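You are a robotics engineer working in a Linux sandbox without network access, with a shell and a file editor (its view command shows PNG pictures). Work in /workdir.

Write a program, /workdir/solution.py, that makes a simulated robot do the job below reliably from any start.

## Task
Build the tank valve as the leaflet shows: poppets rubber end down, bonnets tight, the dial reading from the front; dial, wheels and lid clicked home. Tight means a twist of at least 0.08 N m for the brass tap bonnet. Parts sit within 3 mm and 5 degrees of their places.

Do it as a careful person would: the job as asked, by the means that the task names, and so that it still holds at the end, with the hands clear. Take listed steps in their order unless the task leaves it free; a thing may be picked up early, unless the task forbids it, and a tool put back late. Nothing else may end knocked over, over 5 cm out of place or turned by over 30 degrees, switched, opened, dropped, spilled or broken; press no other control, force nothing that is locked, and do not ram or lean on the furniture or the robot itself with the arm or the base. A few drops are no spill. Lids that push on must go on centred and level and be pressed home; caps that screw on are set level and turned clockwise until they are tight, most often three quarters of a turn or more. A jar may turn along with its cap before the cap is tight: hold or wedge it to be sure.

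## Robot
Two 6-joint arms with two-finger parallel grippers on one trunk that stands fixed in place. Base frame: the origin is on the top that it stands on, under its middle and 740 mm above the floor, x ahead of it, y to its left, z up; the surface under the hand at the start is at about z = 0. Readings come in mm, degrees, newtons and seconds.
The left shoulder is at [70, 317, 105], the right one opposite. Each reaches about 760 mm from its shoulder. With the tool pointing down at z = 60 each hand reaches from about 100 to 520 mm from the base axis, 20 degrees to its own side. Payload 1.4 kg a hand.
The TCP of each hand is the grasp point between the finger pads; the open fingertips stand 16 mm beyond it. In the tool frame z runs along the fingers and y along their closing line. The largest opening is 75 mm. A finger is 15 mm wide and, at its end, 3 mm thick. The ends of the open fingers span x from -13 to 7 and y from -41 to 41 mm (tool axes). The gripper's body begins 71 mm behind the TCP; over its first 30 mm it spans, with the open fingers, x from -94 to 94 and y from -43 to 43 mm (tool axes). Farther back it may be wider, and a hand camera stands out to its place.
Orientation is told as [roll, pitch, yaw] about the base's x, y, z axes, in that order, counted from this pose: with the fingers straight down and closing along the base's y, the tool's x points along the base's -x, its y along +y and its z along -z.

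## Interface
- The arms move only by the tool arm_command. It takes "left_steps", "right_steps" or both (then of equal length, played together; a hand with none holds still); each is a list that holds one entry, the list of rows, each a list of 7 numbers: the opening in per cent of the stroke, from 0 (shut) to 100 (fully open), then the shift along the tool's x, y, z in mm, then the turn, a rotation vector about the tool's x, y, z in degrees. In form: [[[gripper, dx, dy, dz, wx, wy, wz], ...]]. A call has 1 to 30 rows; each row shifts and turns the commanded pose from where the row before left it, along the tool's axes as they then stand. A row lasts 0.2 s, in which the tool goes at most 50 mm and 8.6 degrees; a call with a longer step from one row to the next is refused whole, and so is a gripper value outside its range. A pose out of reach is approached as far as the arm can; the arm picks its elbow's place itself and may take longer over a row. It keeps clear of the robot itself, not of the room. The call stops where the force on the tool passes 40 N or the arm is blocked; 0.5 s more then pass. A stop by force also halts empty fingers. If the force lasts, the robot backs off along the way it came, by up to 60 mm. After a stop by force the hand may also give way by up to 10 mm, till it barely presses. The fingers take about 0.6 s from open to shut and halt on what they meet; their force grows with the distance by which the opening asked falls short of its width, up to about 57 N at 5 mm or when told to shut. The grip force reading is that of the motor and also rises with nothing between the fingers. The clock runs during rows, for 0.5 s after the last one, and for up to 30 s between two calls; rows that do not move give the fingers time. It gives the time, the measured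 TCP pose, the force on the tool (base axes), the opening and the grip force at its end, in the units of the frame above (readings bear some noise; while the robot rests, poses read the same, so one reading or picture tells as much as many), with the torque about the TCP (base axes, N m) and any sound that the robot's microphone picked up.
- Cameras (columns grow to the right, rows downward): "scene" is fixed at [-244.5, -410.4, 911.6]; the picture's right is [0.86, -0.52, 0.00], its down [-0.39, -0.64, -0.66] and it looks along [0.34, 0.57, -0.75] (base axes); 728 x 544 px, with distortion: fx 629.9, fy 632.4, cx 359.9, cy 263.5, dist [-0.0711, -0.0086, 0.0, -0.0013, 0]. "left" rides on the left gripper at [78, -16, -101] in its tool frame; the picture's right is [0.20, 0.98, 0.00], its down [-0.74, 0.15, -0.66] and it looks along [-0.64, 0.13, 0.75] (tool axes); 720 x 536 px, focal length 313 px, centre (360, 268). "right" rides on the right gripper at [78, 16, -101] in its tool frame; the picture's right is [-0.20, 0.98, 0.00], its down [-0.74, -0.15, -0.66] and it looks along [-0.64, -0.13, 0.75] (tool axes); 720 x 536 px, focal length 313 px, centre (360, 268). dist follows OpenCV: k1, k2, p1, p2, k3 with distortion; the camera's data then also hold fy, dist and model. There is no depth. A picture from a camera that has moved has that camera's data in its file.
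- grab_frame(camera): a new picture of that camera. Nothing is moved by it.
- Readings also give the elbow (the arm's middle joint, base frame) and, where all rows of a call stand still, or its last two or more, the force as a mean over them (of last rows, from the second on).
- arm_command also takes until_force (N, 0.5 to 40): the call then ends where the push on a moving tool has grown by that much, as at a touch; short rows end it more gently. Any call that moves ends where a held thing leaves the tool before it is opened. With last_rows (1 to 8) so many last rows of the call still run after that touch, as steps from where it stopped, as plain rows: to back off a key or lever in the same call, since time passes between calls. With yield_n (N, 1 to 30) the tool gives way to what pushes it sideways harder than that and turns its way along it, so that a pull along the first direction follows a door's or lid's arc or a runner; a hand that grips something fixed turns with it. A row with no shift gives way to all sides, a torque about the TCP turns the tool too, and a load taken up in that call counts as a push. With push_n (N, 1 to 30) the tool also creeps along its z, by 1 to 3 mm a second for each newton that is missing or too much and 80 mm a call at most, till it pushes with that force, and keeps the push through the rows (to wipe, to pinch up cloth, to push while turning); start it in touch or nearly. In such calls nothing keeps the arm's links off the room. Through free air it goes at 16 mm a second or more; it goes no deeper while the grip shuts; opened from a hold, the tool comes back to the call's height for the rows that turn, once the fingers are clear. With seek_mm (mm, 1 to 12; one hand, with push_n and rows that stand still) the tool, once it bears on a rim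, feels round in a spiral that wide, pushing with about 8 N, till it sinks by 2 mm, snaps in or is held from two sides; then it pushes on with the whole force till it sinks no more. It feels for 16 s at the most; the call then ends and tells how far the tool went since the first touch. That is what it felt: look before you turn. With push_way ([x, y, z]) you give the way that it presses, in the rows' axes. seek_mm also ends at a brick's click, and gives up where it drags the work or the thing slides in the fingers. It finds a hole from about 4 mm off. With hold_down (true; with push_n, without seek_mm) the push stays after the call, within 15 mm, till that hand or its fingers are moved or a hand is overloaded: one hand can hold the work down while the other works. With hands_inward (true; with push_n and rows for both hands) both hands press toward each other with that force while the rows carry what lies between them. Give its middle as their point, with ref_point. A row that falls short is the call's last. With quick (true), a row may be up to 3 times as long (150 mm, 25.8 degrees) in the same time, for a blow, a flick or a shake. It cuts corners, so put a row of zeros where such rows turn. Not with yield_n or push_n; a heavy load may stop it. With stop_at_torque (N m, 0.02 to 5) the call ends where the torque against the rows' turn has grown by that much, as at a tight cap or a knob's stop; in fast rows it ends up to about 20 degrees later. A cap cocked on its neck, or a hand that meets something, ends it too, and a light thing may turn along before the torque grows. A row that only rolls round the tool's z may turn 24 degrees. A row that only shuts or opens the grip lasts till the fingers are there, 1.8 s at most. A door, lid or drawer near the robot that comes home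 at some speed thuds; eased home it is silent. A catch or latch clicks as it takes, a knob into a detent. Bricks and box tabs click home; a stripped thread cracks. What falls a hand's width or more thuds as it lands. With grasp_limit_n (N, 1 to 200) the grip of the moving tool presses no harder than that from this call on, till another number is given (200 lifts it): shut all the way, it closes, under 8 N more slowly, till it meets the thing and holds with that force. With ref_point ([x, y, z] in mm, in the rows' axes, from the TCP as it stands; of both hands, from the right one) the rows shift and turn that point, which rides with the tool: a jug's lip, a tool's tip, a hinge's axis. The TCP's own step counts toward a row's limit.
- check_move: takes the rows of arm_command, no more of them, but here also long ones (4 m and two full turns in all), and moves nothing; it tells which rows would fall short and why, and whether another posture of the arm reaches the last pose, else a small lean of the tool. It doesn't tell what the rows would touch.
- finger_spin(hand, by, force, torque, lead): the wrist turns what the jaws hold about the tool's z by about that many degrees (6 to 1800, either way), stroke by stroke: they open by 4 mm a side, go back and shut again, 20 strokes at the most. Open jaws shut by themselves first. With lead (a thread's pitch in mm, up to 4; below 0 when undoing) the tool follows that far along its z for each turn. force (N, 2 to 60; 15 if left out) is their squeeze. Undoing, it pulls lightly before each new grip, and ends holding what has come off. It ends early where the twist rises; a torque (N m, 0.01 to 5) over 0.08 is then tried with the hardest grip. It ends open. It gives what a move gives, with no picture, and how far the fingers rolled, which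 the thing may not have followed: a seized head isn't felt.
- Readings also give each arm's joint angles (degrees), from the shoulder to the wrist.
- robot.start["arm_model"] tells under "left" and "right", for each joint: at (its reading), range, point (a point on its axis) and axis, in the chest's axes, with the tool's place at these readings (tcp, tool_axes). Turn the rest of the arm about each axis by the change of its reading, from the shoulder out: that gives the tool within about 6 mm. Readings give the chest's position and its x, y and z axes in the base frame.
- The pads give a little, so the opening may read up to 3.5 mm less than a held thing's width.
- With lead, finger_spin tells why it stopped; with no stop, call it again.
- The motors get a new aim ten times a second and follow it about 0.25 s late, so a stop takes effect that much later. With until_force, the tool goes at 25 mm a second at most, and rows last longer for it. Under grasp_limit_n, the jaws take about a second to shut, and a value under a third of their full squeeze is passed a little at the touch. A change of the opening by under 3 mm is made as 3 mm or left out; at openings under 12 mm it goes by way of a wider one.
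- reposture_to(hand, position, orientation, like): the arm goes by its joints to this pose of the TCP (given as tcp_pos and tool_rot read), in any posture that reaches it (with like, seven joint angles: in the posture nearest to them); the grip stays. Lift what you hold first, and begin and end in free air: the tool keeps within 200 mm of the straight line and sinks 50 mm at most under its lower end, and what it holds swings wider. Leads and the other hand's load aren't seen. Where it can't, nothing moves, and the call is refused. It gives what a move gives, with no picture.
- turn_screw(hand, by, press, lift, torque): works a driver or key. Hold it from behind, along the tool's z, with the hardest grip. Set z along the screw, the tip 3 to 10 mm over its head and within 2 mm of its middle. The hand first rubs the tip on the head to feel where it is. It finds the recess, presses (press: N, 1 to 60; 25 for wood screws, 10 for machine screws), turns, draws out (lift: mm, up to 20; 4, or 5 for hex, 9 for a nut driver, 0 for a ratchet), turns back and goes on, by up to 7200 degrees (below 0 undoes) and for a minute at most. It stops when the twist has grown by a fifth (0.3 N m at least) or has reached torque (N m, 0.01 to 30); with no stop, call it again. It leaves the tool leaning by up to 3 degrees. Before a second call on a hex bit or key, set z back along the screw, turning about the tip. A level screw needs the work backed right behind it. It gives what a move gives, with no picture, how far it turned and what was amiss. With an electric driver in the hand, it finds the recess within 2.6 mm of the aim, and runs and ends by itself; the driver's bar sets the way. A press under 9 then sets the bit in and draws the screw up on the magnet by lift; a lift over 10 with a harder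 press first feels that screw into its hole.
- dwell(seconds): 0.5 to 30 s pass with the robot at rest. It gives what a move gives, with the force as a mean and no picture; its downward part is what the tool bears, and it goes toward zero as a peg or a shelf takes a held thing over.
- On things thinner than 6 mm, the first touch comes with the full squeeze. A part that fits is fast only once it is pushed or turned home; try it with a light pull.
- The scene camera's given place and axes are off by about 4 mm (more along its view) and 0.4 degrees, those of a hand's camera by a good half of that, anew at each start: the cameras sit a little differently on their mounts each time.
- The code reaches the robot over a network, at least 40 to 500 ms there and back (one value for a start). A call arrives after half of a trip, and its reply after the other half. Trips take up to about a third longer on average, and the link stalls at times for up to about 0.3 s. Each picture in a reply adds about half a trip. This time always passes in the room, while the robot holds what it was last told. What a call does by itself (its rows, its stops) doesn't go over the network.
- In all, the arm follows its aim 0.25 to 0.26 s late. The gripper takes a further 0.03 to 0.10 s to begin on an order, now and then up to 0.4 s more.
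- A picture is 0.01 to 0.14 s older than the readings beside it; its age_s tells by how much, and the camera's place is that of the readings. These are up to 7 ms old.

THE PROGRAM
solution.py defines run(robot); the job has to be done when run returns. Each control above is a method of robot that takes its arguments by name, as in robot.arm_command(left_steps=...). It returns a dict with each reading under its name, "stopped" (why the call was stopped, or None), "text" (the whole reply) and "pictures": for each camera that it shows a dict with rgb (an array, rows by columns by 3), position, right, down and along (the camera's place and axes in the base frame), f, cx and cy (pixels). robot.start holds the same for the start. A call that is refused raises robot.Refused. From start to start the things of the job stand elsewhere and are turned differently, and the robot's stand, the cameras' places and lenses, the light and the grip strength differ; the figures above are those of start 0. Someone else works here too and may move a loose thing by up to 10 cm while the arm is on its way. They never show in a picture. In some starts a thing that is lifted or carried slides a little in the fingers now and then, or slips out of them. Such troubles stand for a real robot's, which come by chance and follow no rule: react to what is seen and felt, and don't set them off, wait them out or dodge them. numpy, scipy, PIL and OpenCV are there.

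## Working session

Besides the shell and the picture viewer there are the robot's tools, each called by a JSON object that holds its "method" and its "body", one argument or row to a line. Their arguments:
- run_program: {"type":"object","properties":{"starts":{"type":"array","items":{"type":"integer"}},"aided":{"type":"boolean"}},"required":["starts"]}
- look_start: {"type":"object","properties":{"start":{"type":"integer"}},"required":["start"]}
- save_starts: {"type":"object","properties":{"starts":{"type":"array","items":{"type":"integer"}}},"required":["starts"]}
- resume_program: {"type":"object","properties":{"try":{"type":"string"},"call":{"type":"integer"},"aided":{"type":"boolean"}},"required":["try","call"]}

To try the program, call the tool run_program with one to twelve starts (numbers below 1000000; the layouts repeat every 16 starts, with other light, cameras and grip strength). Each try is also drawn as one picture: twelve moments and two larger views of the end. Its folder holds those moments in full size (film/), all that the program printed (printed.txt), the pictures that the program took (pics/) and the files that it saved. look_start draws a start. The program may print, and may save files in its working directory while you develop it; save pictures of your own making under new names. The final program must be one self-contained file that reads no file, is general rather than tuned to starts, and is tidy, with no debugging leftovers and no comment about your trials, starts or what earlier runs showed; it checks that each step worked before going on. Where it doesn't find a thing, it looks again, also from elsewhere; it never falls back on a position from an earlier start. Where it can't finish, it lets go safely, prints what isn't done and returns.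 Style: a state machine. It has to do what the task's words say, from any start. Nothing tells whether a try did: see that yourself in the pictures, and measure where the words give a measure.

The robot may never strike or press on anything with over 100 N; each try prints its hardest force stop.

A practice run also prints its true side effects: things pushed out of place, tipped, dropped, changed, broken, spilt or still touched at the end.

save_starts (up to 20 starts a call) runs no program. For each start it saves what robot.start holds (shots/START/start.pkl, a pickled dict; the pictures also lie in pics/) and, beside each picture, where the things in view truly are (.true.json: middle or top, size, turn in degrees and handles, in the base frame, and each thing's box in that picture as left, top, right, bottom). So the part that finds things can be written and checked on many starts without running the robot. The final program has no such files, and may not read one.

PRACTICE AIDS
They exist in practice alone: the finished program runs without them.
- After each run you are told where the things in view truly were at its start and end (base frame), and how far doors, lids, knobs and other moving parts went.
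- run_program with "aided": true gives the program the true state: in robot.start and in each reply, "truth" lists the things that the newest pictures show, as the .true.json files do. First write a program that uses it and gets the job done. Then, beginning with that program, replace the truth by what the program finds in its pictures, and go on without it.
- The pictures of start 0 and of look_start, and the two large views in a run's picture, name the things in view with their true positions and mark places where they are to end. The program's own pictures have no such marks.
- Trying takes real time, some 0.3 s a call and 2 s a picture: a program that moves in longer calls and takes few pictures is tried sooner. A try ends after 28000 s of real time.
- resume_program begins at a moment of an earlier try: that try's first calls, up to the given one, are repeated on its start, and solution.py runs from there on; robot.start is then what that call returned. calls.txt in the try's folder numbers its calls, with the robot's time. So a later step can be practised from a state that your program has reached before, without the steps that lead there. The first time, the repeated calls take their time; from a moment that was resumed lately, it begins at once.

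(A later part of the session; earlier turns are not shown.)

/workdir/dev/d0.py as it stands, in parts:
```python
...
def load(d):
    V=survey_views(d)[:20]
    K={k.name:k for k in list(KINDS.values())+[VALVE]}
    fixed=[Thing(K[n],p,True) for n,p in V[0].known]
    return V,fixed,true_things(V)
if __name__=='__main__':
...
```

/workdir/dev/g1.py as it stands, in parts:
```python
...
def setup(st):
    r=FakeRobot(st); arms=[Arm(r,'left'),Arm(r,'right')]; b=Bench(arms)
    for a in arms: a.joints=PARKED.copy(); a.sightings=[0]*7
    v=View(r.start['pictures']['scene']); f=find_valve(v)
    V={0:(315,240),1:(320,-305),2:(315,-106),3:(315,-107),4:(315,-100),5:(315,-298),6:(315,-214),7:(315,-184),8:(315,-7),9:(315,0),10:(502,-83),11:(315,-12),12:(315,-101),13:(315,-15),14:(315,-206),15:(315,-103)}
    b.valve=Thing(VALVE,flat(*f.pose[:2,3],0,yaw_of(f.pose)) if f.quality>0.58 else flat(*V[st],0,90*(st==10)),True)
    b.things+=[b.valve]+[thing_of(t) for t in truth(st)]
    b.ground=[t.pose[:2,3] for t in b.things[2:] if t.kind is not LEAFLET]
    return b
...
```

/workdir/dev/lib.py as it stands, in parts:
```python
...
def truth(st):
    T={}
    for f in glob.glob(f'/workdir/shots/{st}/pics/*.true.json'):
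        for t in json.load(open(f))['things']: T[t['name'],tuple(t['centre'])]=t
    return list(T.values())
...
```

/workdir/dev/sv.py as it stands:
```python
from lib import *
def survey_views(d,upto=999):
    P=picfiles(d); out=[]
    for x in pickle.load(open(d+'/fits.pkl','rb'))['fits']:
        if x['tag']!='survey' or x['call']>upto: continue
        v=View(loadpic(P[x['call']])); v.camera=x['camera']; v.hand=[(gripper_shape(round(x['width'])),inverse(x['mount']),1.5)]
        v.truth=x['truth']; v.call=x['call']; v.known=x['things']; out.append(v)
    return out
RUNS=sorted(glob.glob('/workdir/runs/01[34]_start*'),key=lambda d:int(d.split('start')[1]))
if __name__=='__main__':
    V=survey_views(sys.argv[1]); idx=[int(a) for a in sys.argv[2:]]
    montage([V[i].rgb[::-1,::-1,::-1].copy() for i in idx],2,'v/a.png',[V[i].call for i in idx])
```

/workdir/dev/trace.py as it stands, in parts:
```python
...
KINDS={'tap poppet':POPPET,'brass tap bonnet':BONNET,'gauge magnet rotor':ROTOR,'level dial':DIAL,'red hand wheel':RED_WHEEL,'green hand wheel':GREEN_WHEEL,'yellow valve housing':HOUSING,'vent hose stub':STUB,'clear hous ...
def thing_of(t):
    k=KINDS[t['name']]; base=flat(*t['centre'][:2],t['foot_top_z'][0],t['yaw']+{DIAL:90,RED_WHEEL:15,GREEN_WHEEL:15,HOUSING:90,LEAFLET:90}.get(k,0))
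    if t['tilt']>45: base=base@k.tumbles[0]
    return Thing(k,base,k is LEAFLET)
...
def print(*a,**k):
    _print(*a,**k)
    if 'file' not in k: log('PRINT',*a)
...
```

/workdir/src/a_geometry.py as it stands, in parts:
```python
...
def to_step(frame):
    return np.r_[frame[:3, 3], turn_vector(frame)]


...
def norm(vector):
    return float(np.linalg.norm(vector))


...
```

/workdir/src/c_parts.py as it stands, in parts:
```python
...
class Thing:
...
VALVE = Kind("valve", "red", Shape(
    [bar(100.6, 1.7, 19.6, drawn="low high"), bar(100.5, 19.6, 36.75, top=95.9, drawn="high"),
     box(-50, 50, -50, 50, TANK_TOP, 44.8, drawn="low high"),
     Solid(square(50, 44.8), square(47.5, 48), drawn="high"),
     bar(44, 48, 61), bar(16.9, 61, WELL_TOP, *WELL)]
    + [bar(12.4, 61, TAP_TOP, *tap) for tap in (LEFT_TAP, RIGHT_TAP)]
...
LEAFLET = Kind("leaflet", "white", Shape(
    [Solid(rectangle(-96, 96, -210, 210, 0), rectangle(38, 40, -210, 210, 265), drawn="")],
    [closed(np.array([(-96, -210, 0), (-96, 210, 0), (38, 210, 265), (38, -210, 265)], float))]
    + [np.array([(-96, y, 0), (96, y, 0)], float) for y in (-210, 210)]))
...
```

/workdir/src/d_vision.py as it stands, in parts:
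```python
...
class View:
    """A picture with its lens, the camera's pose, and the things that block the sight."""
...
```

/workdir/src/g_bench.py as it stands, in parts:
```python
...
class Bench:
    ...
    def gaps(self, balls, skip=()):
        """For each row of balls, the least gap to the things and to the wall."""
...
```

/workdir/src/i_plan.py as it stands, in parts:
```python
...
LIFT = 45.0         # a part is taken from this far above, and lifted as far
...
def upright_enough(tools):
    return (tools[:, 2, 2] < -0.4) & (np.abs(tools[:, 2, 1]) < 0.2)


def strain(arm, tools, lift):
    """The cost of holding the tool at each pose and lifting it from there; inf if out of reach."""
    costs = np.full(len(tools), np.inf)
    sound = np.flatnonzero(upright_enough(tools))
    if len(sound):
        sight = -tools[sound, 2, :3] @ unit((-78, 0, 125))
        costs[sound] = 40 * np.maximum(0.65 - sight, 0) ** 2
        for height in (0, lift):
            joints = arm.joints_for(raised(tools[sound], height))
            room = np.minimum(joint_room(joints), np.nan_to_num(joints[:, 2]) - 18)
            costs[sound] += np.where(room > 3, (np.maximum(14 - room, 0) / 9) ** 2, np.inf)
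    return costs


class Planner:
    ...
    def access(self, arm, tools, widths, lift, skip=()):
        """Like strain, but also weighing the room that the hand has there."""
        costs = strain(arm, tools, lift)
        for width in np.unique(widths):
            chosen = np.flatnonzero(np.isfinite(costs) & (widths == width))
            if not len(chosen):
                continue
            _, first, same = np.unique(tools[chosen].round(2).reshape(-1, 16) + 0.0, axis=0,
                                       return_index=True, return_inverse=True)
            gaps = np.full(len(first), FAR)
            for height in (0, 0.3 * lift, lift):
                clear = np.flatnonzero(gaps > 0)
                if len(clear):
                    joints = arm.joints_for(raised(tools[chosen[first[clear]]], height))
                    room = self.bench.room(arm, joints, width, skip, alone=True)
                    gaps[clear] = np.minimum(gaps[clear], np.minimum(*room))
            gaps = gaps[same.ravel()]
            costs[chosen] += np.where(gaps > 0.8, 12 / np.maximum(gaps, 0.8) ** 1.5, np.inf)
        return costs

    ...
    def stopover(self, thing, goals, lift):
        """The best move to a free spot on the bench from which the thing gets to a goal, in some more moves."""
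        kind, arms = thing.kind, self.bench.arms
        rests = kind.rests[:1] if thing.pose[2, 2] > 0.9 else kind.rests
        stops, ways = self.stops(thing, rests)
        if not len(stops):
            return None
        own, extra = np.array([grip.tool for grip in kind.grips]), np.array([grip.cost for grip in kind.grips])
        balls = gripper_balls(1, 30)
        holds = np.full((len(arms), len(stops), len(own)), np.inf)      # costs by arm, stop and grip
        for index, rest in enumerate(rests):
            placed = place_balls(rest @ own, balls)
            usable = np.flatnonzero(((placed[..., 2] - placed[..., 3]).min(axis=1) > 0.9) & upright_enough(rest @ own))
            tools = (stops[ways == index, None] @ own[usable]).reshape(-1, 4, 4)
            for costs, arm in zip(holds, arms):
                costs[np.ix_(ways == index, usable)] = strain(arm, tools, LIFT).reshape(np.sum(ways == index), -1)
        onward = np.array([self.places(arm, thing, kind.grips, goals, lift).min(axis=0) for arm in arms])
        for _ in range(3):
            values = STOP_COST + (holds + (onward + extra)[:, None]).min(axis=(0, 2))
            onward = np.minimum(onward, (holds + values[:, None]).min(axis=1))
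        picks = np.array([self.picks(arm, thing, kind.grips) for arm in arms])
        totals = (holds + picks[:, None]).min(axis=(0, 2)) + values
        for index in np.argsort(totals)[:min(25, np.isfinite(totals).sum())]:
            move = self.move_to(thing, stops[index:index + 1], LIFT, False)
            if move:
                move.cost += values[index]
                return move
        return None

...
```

```bash
cd /workdir && python3 - <<'E'
p='src/i_plan.py'; s=open(p).read()
s=s.replace('''def strain(arm''','''def squeeze_cost(gaps):
    return np.where(gaps > 0.8, 12 / np.maximum(gaps, 0.8) ** 1.5, np.inf)


def strain(arm''')
s=s.replace('''            gaps = gaps[same.ravel()]
            costs[chosen] += np.where(gaps > 0.8, 12 / np.maximum(gaps, 0.8) ** 1.5, np.inf)
''','''            costs[chosen] += squeeze_cost(gaps[same.ravel()])
''')
s=s.replace('''            usable = np.flatnonzero(((placed[..., 2] - placed[..., 3]).min(axis=1) > 0.9) & upright_enough(rest @ own))
''','''            low = squeeze_cost((placed[..., 2] - placed[..., 3]).min(axis=1))
            usable = np.flatnonzero(np.isfinite(low) & upright_enough(rest @ own))
''')
s=s.replace("strain(arm, tools, LIFT).reshape(np.sum(ways == index), -1)","low[usable] + strain(arm, tools, LIFT).reshape(np.sum(ways == index), -1)")
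open(p,'w').write(s)
E
cat > dev/mklay.py <<'E'
from d0 import *
L={}
for st,d in enumerate(RUNS):
    V,fixed,T=load(d); 
    for t in truth(st):
        th=thing_of(t)
        if th.kind is not LEAFLET and not any(x.kind is th.kind and norm(x.middle-th.middle)<15 for x in T): T.append(th)
    L[st]=[(t.kind.name,t.pose) for t in fixed+T]; print(st,to_step(fixed[0].pose),to_step(fixed[1].pose),len(T))
pickle.dump(L,open('dev/layouts.pkl','wb'))
E
python3 dev/mklay.py; python3 - <<'E'
p='/workdir/dev/g1.py'; s=open(p).read()
i=s.index("    v=View(r.start"); j=s.index("    b.ground")
s=s[:i]+'''    K={k.name:k for k in list(KINDS.values())+[VALVE]}
    b.things+=[Thing(K[n],p,K[n] in (VALVE,LEAFLET)) for n,p in pickle.load(open('/workdir/dev/layouts.pkl','rb'))[st]]; b.valve=b.things[1]
'''+s[j:]
open(p,'w').write(s)
E
time OMP_NUM_THREADS=1 python3 dev/g1.py > /tmp/g1.txt;  grep "==\|NO PLAN\|RELAY\|none\|bonnet" /tmp/g1.txt | cut -c1-150
```

```text
0 [315.52 250.52   0.     0.     0.     0.15] [649.62 165.33   0.     0.     0.    -2.38] 13
1 [ 315.61 -299.29    0.      0.      0.     -0.12] [ 585.26 -367.14    0.      0.      0.     -2.26] 13
2 [315.8  -98.87   0.     0.     0.     0.01] [ 587.22 -284.57    0.      0.      0.      0.6 ] 13
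3 [315.5  -98.95   0.     0.     0.    -0.06] [ 651.21 -136.3     0.      0.      0.     -0.27] 13
4 [314.88 -99.95   0.     0.     0.     0.02] [ 675.03 -227.97    0.      0.      0.     -0.79] 13
5 [ 315.93 -301.22    0.      0.      0.      0.12] [ 675.48 -352.18    0.      0.      0.      0.84] 13
6 [ 314.81 -199.31    0.      0.      0.     -0.06] [ 532.57 -429.13    0.      0.      0.     -9.  ] 13
7 [315.49 -99.42   0.     0.     0.    -0.09] [ 665.85 -271.2     0.      0.      0.     -6.16] 13
8 [315.47  -0.49   0.     0.     0.     0.05] [ 674.43 -112.2     0.      0.      0.     -1.95] 13
9 [314.97  -0.69   0.     0.     0.    -0.04] [644.14 -18.79   0.     0.     0.    -6.23] 13
10 [500.69 -84.69   0.     0.     0.    90.04] [592.58 237.73   0.     0.     0.    85.8 ] 13
11 [315.43   0.21   0.     0.     0.     0.02] [ 586.75 -153.92    0.      0.      0.     -3.2 ] 13
12 [ 316.32 -100.4     0.      0.      0.     -0.21] [ 576.42 -299.34    0.      0.      0.     -4.96] 13
13 [314.61   0.36   0.     0.     0.    -0.05] [627.26 -40.44   0.     0.     0.    -1.75] 13
14 [ 315.51 -200.65    0.      0.      0.      0.06] [ 604.14 -255.97    0.      0.      0.      4.72] 13
15 [315.7  -98.77   0.     0.     0.    -0.02] [ 649.72 -179.31    0.      0.      0.      4.43] 13
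== 0 valve [315.52 250.52   0.     0.     0.     0.15]
  left bonnet      left  cost  22.7 from [228. 584.] tilt 30/60 bite 4  0.1s
  right bonnet     left  cost  58.0 from [255. 500.] tilt 0/0 bite 4 RELAY [106. 518.  11.] 0.6s
  right bonnet     left  cost  22.6 from [106. 518.] tilt 30/60 bite 4  0.1s
== 1 valve [ 315.61 -299.29    0.      0.      0.     -0.12]
  left bonnet      right cost   1.0 from [275. -43.] tilt 0/0 bite 4.0  0.4s
  right bonnet     right cost  22.8 from [202.  26.] tilt 30/60 bite 4  0.1s
== 2 valve [315.8  -98.87   0.     0.     0.     0.01]
  left bonnet      right cost   1.7 from [319.  83.] tilt 8/8 bite 4.0  0.7s
  right bonnet     right cost   1.8 from [154. 176.] tilt 15/15 bite 4.0  0.3s
  right hose stub  right cost  19.6 from [ 236. -237.] tilt 0/0 bite 4.0 RELAY [ 300. -450.    0.] 0.3s
== 3 valve [315.5  -98.95   0.     0.     0.    -0.06]
  left bonnet      left  cost   2.4 from [328. 185.] tilt 15/15 bite 4.0  0.4s
  right bonnet     left  cost  32.6 from [157. 269.] tilt 38/52 bite 4  0.0s
== 4 valve [314.88 -99.95   0.     0.     0.     0.02]
  left bonnet      right cost   1.4 from [162.  96.] tilt 8/8 bite 4.0  0.5s
  right bonnet     left  cost  23.7 from [327. 212.] tilt 38/52 bite 4  0.1s
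== 5 valve [ 315.93 -301.22    0.      0.      0.      0.12]
  left bonnet      right cost   1.0 from [262.  18.] tilt 0/0 bite 4.0  0.5s
  right bonnet     right cost  59.2 from [182.  26.] tilt 23/23 bite 4 RELAY [ 158. -196.   11.] 0.6s
  right bonnet     left  cost  59.0 from [ 158. -196.] tilt 23/23 bite 4 RELAY [ 158. -196.   11.] 0.6s
  right bonnet     left  cost  59.0 from [ 158. -196.] tilt 23/23 bite 4 RELAY [ 158. -196.   11.] 0.5s
== 6 valve [ 314.81 -199.31    0.      0.      0.     -0.06]
  left bonnet      right cost   1.1 from [294.  15.] tilt 0/0 bite 4.0  0.5s
  right bonnet     left  cost  47.6 from [280. 169.] tilt 52/38 bite 4 RELAY [120. 120.   0.] 0.7s
  right bonnet     right cost   1.0 from [120. 120.] tilt 0/0 bite 4.0  0.3s
== 7 valve [315.49 -99.42   0.     0.     0.    -0.09]
  left bonnet      right cost   1.8 from [137. 181.] tilt 15/15 bite 4.0  0.4s
  right bonnet     left  cost  23.6 from [233. 238.] tilt 37/52 bite 4  0.1s
== 8 valve [315.47  -0.49   0.     0.     0.     0.05]
  left bonnet      left  cost   1.7 from [180. 203.] tilt 8/8 bite 4.0  0.5s
  right bonnet     left  cost  32.2 from [157. 410.] tilt 38/52 bite 4  0.1s
== 9 valve [314.97  -0.69   0.     0.     0.    -0.04]
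  left bonnet      left  cost   1.9 from [145. 234.] tilt 8/8 bite 4.0  0.3s
  right bonnet     left  cost  22.9 from [244. 238.] tilt 38/52 bite 4  0.1s
== 10 valve [500.69 -84.69   0.     0.     0.    90.04]
  left bonnet      right cost   2.9 from [ 221. -121.] tilt 23/22 bite 4.0  0.3s
  right bonnet     left  cost  58.7 from [ 122. -154.] tilt 15/15 bite 4 RELAY [194. -22.  11.] 0.4s
  right bonnet     right cost  22.9 from [194. -22.] tilt 37/52 bite 4  0.1s
  housing: NO PLAN [array([753.,  14.,   0.,   0.,   0., -81.])]
  left hose stub: NO PLAN [array([ 615., -125.,    0.,   -0.,   -0., -141.]), array([ 750., -116.,    0.,   -0.,   -0., -120.])]
  right hose stub: NO PLAN [array([ 750., -116.,    0.,   -0.,   -0., -120.])]
== 11 valve [315.43   0.21   0.     0.     0.     0.02]
  left bonnet      left  cost   1.7 from [327. 180.] tilt 8/8 bite 4.0  0.3s
  right bonnet     left  cost  58.4 from [235. 298.] tilt 8/8 bite 4 RELAY [136. -30.  11.] 0.7s
  right bonnet     left  cost  58.2 from [136. -30.] tilt 0/0 bite 4 RELAY [164.  38.  11.] 0.8s
  right bonnet     left  cost  58.1 from [164.  38.] tilt 0/0 bite 4 RELAY [164.  38.  11.] 0.7s
== 12 valve [ 316.32 -100.4     0.      0.      0.     -0.21]
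  left bonnet      right cost  22.7 from [162.  97.] tilt 30/60 bite 4  0.1s
  right bonnet     left  cost  58.5 from [358. 174.] tilt 0/0 bite 4 RELAY [120. 106.  11.] 0.6s
  right bonnet     right cost  23.2 from [120. 106.] tilt 38/52 bite 4  0.1s
  right hose stub  right cost  23.5 from [ 148. -333.] tilt 15/15 bite 5 RELAY [ 270. -420.    0.] 0.2s
== 13 valve [314.61   0.36   0.     0.     0.    -0.05]
  left bonnet      left  cost   1.7 from [180. 197.] tilt 8/8 bite 4.0  0.5s
  right bonnet     left  cost  40.5 from [145. 350.] tilt 30/60 bite 4  0.6s
  left hose stub   right cost  20.7 from [ 414. -225.] tilt 0/0 bite 4.0 RELAY [ 210. -210.    0.] 0.5s
== 14 valve [ 315.51 -200.65    0.      0.      0.      0.06]
  left bonnet      right cost   1.1 from [173. 106.] tilt 0/0 bite 4.0  0.5s
  right bonnet     left  cost  31.9 from [379. 228.] tilt 37/52 bite 4  0.1s
  right hose stub  right cost  19.6 from [ 267. -313.] tilt 0/0 bite 4.0 RELAY [ 270. -510.    0.] 0.2s
== 15 valve [315.7  -98.77   0.     0.     0.    -0.02]
  left bonnet      left  cost  22.9 from [273. 176.] tilt 38/52 bite 4  0.1s
  right bonnet     left  cost  23.6 from [295.  64.] tilt 37/52 bite 4  0.0s
real	0m46.956s
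user	1m26.448s
sys	0m2.718s
```

```bash
cd /workdir && ls && wc -l src/*.py dev/* && cat dev/build.sh && cat src/a_geometry.py src/b_shapes.py
```

```text
__pycache__
bak
dev
pics
runs
shots
solution.py
src
start0
v
    123 src/a_geometry.py
    148 src/b_shapes.py
    206 src/c_parts.py
    184 src/d_vision.py
    136 src/e_robot.py
    210 src/f_arm.py
    176 src/g_bench.py
    153 src/h_find.py
    187 src/h_spot.py
    144 src/i_plan.py
     52 src/j_search.py
    337 src/k_job.py
     16 dev/aided.py
      1 dev/ba0.pkl
     29 dev/ba0.py
      2 dev/ba1.pkl
     26 dev/ba1.py
     19 dev/ba2.pkl
     15 dev/ba2.py
     79 dev/ba3.pkl
     20 dev/ba3.py
      2 dev/ba4.pkl
     12 dev/ba4.py
     24 dev/ba5.py
   5562 dev/ba6.pkl
     20 dev/ba6.py
      3 dev/brief.sh
      3 dev/build.sh
     13 dev/c1.py
     23 dev/c2.py
     12 dev/c3.py
      5 dev/c4.py
     26 dev/d0.py
     38 dev/d1.py
     15 dev/d2.py
     18 dev/d3.py
      8 dev/d4.py
     12 dev/d5.py
     27 dev/d6.py
     18 dev/d7.py
     16 dev/d8.py
     21 dev/e1.py
     40 dev/e2.py
     29 dev/e3.py
     23 dev/e4.py
     30 dev/e5.py
     34 dev/e6.py
     41 dev/err1.py
     54 dev/err2.py
     31 dev/err3.py
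     11 dev/err4.py
     16 dev/exp1.py
      7 dev/f1.py
     23 dev/f2.py
      1 dev/f3.pkl
     35 dev/f3.py
     26 dev/g1.py
   1576 dev/hyp.pkl
     52 dev/job0.py
      8 dev/k1.py
     18 dev/kin0.py
      8 dev/l1.py
      7 dev/l2.py
     13 dev/lag0.py
      7 dev/lag1.py
     17 dev/lag2.py
      7 dev/lay.py
    257 dev/layouts.pkl
     71 dev/lib.py
      9 dev/mklay.py
     21 dev/mont.py
     66 dev/p1.py
    299 dev/p2.pkl
     27 dev/p2.py
      8 dev/s1.py
     39 dev/shapefit.py
     20 dev/show.py
     12 dev/sv.py
     18 dev/t1.py
   8889 dev/tones.pkl
    107 dev/trace.py
     17 dev/vis0.py
     42 dev/x_core.py
     48 dev/x_kin.py
     90 dev/xl.py
     10 dev/z1.py
      9 dev/z2.py
  20314 total
#!/bin/bash
# build.sh [extra dev files]  -> solution.py
cd /workdir; cat src/*.py "$@" > solution.py; python3 -m py_compile solution.py && wc -l solution.py
import enum
import functools
import itertools
import math
from dataclasses import dataclass, field

import cv2
import numpy as np
from scipy.optimize import least_squares
from scipy.spatial import ConvexHull
from scipy.spatial.transform import Rotation

# --------------------------------------------------------------------------------------
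# Frames. Lengths are in mm and angles in degrees; a pose is a 4 x 4 matrix.
# --------------------------------------------------------------------------------------

UP = np.array([0.0, 0.0, 1.0])
DOWNWARD = np.diag([-1.0, 1.0, -1.0])       # the tool's axes with the fingers straight down
FINGERTIP = 16.0                            # how far the fingers reach beyond the TCP


def turn(vector):
    """The rotation matrix of a rotation vector."""
    return cv2.Rodrigues(np.radians(np.asarray(vector, float)))[0]


def turn_vector(matrix):
    return Rotation.from_matrix(matrix[:3, :3]).as_rotvec(degrees=True)


def rot_x(angle):
    c, s = math.cos(math.radians(angle)), math.sin(math.radians(angle))
    return np.array([[1, 0, 0], [0, c, -s], [0, s, c]])


def rot_y(angle):
    c, s = math.cos(math.radians(angle)), math.sin(math.radians(angle))
    return np.array([[c, 0, s], [0, 1, 0], [-s, 0, c]])


def rot_z(angle):
    c, s = math.cos(math.radians(angle)), math.sin(math.radians(angle))
    return np.array([[c, -s, 0], [s, c, 0], [0, 0, 1]])


def pose(place=(0, 0, 0), rotation=None):
    result = np.eye(4)
    result[:3, 3] = place
    if rotation is not None:
        result[:3, :3] = rotation
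    return result


def flat(x, y, z=0.0, yaw=0.0):
    """An upright pose."""
    return pose((x, y, z), rot_z(yaw))


def inverse(frame):
    return pose(-frame[:3, :3].T @ frame[:3, 3], frame[:3, :3].T)


def carry(frame, points):
    return np.asarray(points, float) @ frame[:3, :3].T + frame[:3, 3]


def from_step(step):
    """The pose of a shift and a rotation vector (six numbers)."""
    return pose(step[:3], turn(step[3:]))


def to_step(frame):
    return np.r_[frame[:3, 3], turn_vector(frame)]


def slack_about(frame, spreads):
    """The covariance of a step, given its six spreads along and about the axes of a frame."""
    rotation = frame[:3, :3]
    lever = np.radians(np.cross(frame[:3, 3], rotation.T).T)
    spread = np.block([[rotation, lever], [np.zeros((3, 3)), rotation]]) * spreads
    return spread @ spread.T


def shifted(frame, shift):
    moved = np.array(frame, float)
    moved[..., :3, 3] += shift
    return moved


def raised(frame, height):
    return shifted(frame, UP * height)


def heading(vector):
    return math.degrees(math.atan2(vector[1], vector[0]))


def yaw_of(frame):
    return heading(frame[:3, 0])


def wrap(angle, period=360.0):
    return (angle + period / 2) % period - period / 2


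def norm(vector):
    return float(np.linalg.norm(vector))


def unit(vectors):
    vectors = np.asarray(vectors, float)
    return vectors / np.maximum(np.linalg.norm(vectors, axis=-1, keepdims=True), 1e-9)


def angle_between(a, b):
    return math.degrees(math.acos(float(np.clip(unit(a) @ unit(b), -1, 1))))


def apart(a, b):
    """The horizontal distance between two poses."""
    return norm(a[:2, 3] - b[:2, 3])


# --------------------------------------------------------------------------------------
# Shapes: convex solids, and the edges of them that a camera sees.
# --------------------------------------------------------------------------------------

def ring(radius, z, x=0.0, y=0.0, corners=32, phase=0.0):
    angles = np.radians(phase) + np.arange(corners) * 2 * np.pi / corners
    return np.c_[x + radius * np.cos(angles), y + radius * np.sin(angles), np.full(corners, z)]


def circle(radius, z, x=0.0, y=0.0):
    return ring(radius, z, x, y, corners=96)


def fluted(radius, z, depth, phase=0.0):
    """The outline of a knob with twelve points."""
    inward = depth * np.abs(np.sin(np.arange(72) * np.pi / 6))
    return ring(1.0, 0.0, corners=72, phase=phase) * (radius - inward)[:, None] + UP * z


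def rectangle(x0, x1, y0, y1, z):
    return np.array([(x0, y0, z), (x1, y0, z), (x1, y1, z), (x0, y1, z)], float)


def square(half, z):
    return rectangle(-half, half, -half, half, z)


def closed(loop):
    return np.vstack([loop, loop[:1]])


class Solid:
    """The convex body between two rings of points; smooth ones are round.

    drawn names the edges that show in pictures. paint is given where it is not the part's main one.
    """

    def __init__(self, low, high, smooth=False, drawn="low high sides", paint=None):
        self.low, self.high, self.smooth, self.drawn, self.paint = low, high, smooth, drawn, paint
        self.corners = np.vstack([low, high])
        self.outward = np.cross(np.roll(low, -1, 0) - np.roll(low, 1, 0), high - low)
        faces = ConvexHull(self.corners).equations
        self.faces = faces[np.unique(faces.round(3) + 0.0, axis=0, return_index=True)[1]]

    def moved(self, frame):
        return Solid(carry(frame, self.low), carry(frame, self.high), self.smooth, self.drawn, self.paint)

    def lines(self):
        """The edges that are the same from every side."""
        found = []
        for name, loop in (("low", self.low), ("high", self.high)):
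            if name in self.drawn:
                found.append(closed(loop))
        if "sides" in self.drawn and not self.smooth:
            found += [np.array(pair) for pair in zip(self.low, self.high)]
        return found

    def contours(self, eye):
        """The two lines along which a round side turns away from the eye."""
        if not self.smooth or "sides" not in self.drawn:
            return []
        facing = np.sum(self.outward * (eye - self.low), axis=1)
        found = []
        for i in np.flatnonzero(facing * np.roll(facing, -1) < 0):
            j = (i + 1) % len(facing)
            share = facing[i] / (facing[i] - facing[j])
            found.append(np.array([loop[i] + share * (loop[j] - loop[i])
                                   for loop in (self.low, self.high)]))
        return found

    def crossing(self, points, eye, grow):
        """At what share of the way from each point to the eye it leaves this solid; 0 if it misses it."""
        sides = self.faces[:, :3] @ eye + self.faces[:, 3] - grow
        faces = (self.faces - (0, 0, 0, grow)) / (np.abs(sides[:, None]) + 1e-9)
        heights = faces[:, :3] @ points.T + faces[:, 3:]
        enter, leave = heights[sides <= 0].max(axis=0, initial=0), -heights[sides > 0].max(axis=0, initial=-1e9)
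        return np.where(enter < leave, leave / (1 + np.abs(leave)), 0)

    def distance(self, points):
        """A lower bound of the points' distances; below zero inside."""
        return (self.faces[:, :3] @ points.T + self.faces[:, 3:]).max(axis=0)


def bar(radius, z0, z1, x=0.0, y=0.0, top=None, **looks):
    corners = 72 if radius > 30 else 40
    return Solid(ring(radius, z0, x, y, corners), ring(top or radius, z1, x, y, corners), True, **looks)


def box(x0, x1, y0, y1, z0, z1, drawn="low high sides", paint=None):
    return Solid(rectangle(x0, x1, y0, y1, z0), rectangle(x0, x1, y0, y1, z1), False, drawn, paint)


def dots_along(lines, gap):
    """Points about a gap apart on the polylines, and the lines' directions there."""
    points, directions = [np.zeros((0, 3))], [np.zeros((0, 3))]
    for line in lines:
        legs = np.diff(line, axis=0)
        ends = np.r_[0, np.cumsum(np.linalg.norm(legs, axis=1))]
        count = max(1, round(ends[-1] / gap))
        at = (np.arange(count) + 0.5) * ends[-1] / count
        leg = np.clip(np.searchsorted(ends, at) - 1, 0, len(legs) - 1)
        directions.append(unit(legs[leg]))
        points.append(line[leg] + directions[-1] * (at - ends[leg])[:, None])
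    return np.vstack(points), np.vstack(directions)


class Shape:
    """Solids, with further lines on their faces (bores, chamfers, rims)."""

    def __init__(self, solids, lines=()):
        self.solids = list(solids)
        self.lines = list(lines) + [line for solid in self.solids for line in solid.lines()]
        self.corners = np.vstack([solid.corners for solid in self.solids])
        self.size = np.ptp(self.corners, axis=0)
        self.middle = self.corners.min(axis=0) + self.size / 2
        self.radius = float(np.linalg.norm(self.corners - self.middle, axis=1).max())

    def hides(self, points, eye, grow=-0.15):
        """Which points have the shape between them and the eye."""
        sights, middle = unit(points - eye), self.middle - eye
        passing = np.linalg.norm(middle - sights * np.maximum(sights @ middle, 0)[:, None], axis=1)
        left = passing < self.radius + 2 * max(grow, 0)
        hidden = np.zeros(len(points), bool)
        for solid in self.solids:
            if solid.paint != "clear" and left.any():
                hidden[left] = solid.crossing(points[left], eye, grow) > 0
                left &= ~hidden
        return hidden

    @functools.lru_cache(maxsize=None)
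    def dots(self, gap):
        return dots_along(self.lines, gap)

    def edges(self, eye, gap):
        """Points on the edges that can be seen from the eye, and the edges' directions."""
        contours = [line for solid in self.solids for line in solid.contours(eye)]
        gap = 1.1 ** round(math.log(gap, 1.1))
        points, directions = map(np.vstack, zip(self.dots(gap), dots_along(contours, gap)))
        seen = ~self.hides(points + 0.3 * unit(eye - points), eye)
        return points[seen], directions[seen]

    def box_distance(self, points):
        return np.linalg.norm(np.maximum(np.abs(points - self.middle) - self.size / 2, 0), axis=1)

    def distance(self, points):
        return np.min([solid.distance(points) for solid in self.solids], axis=0)
```

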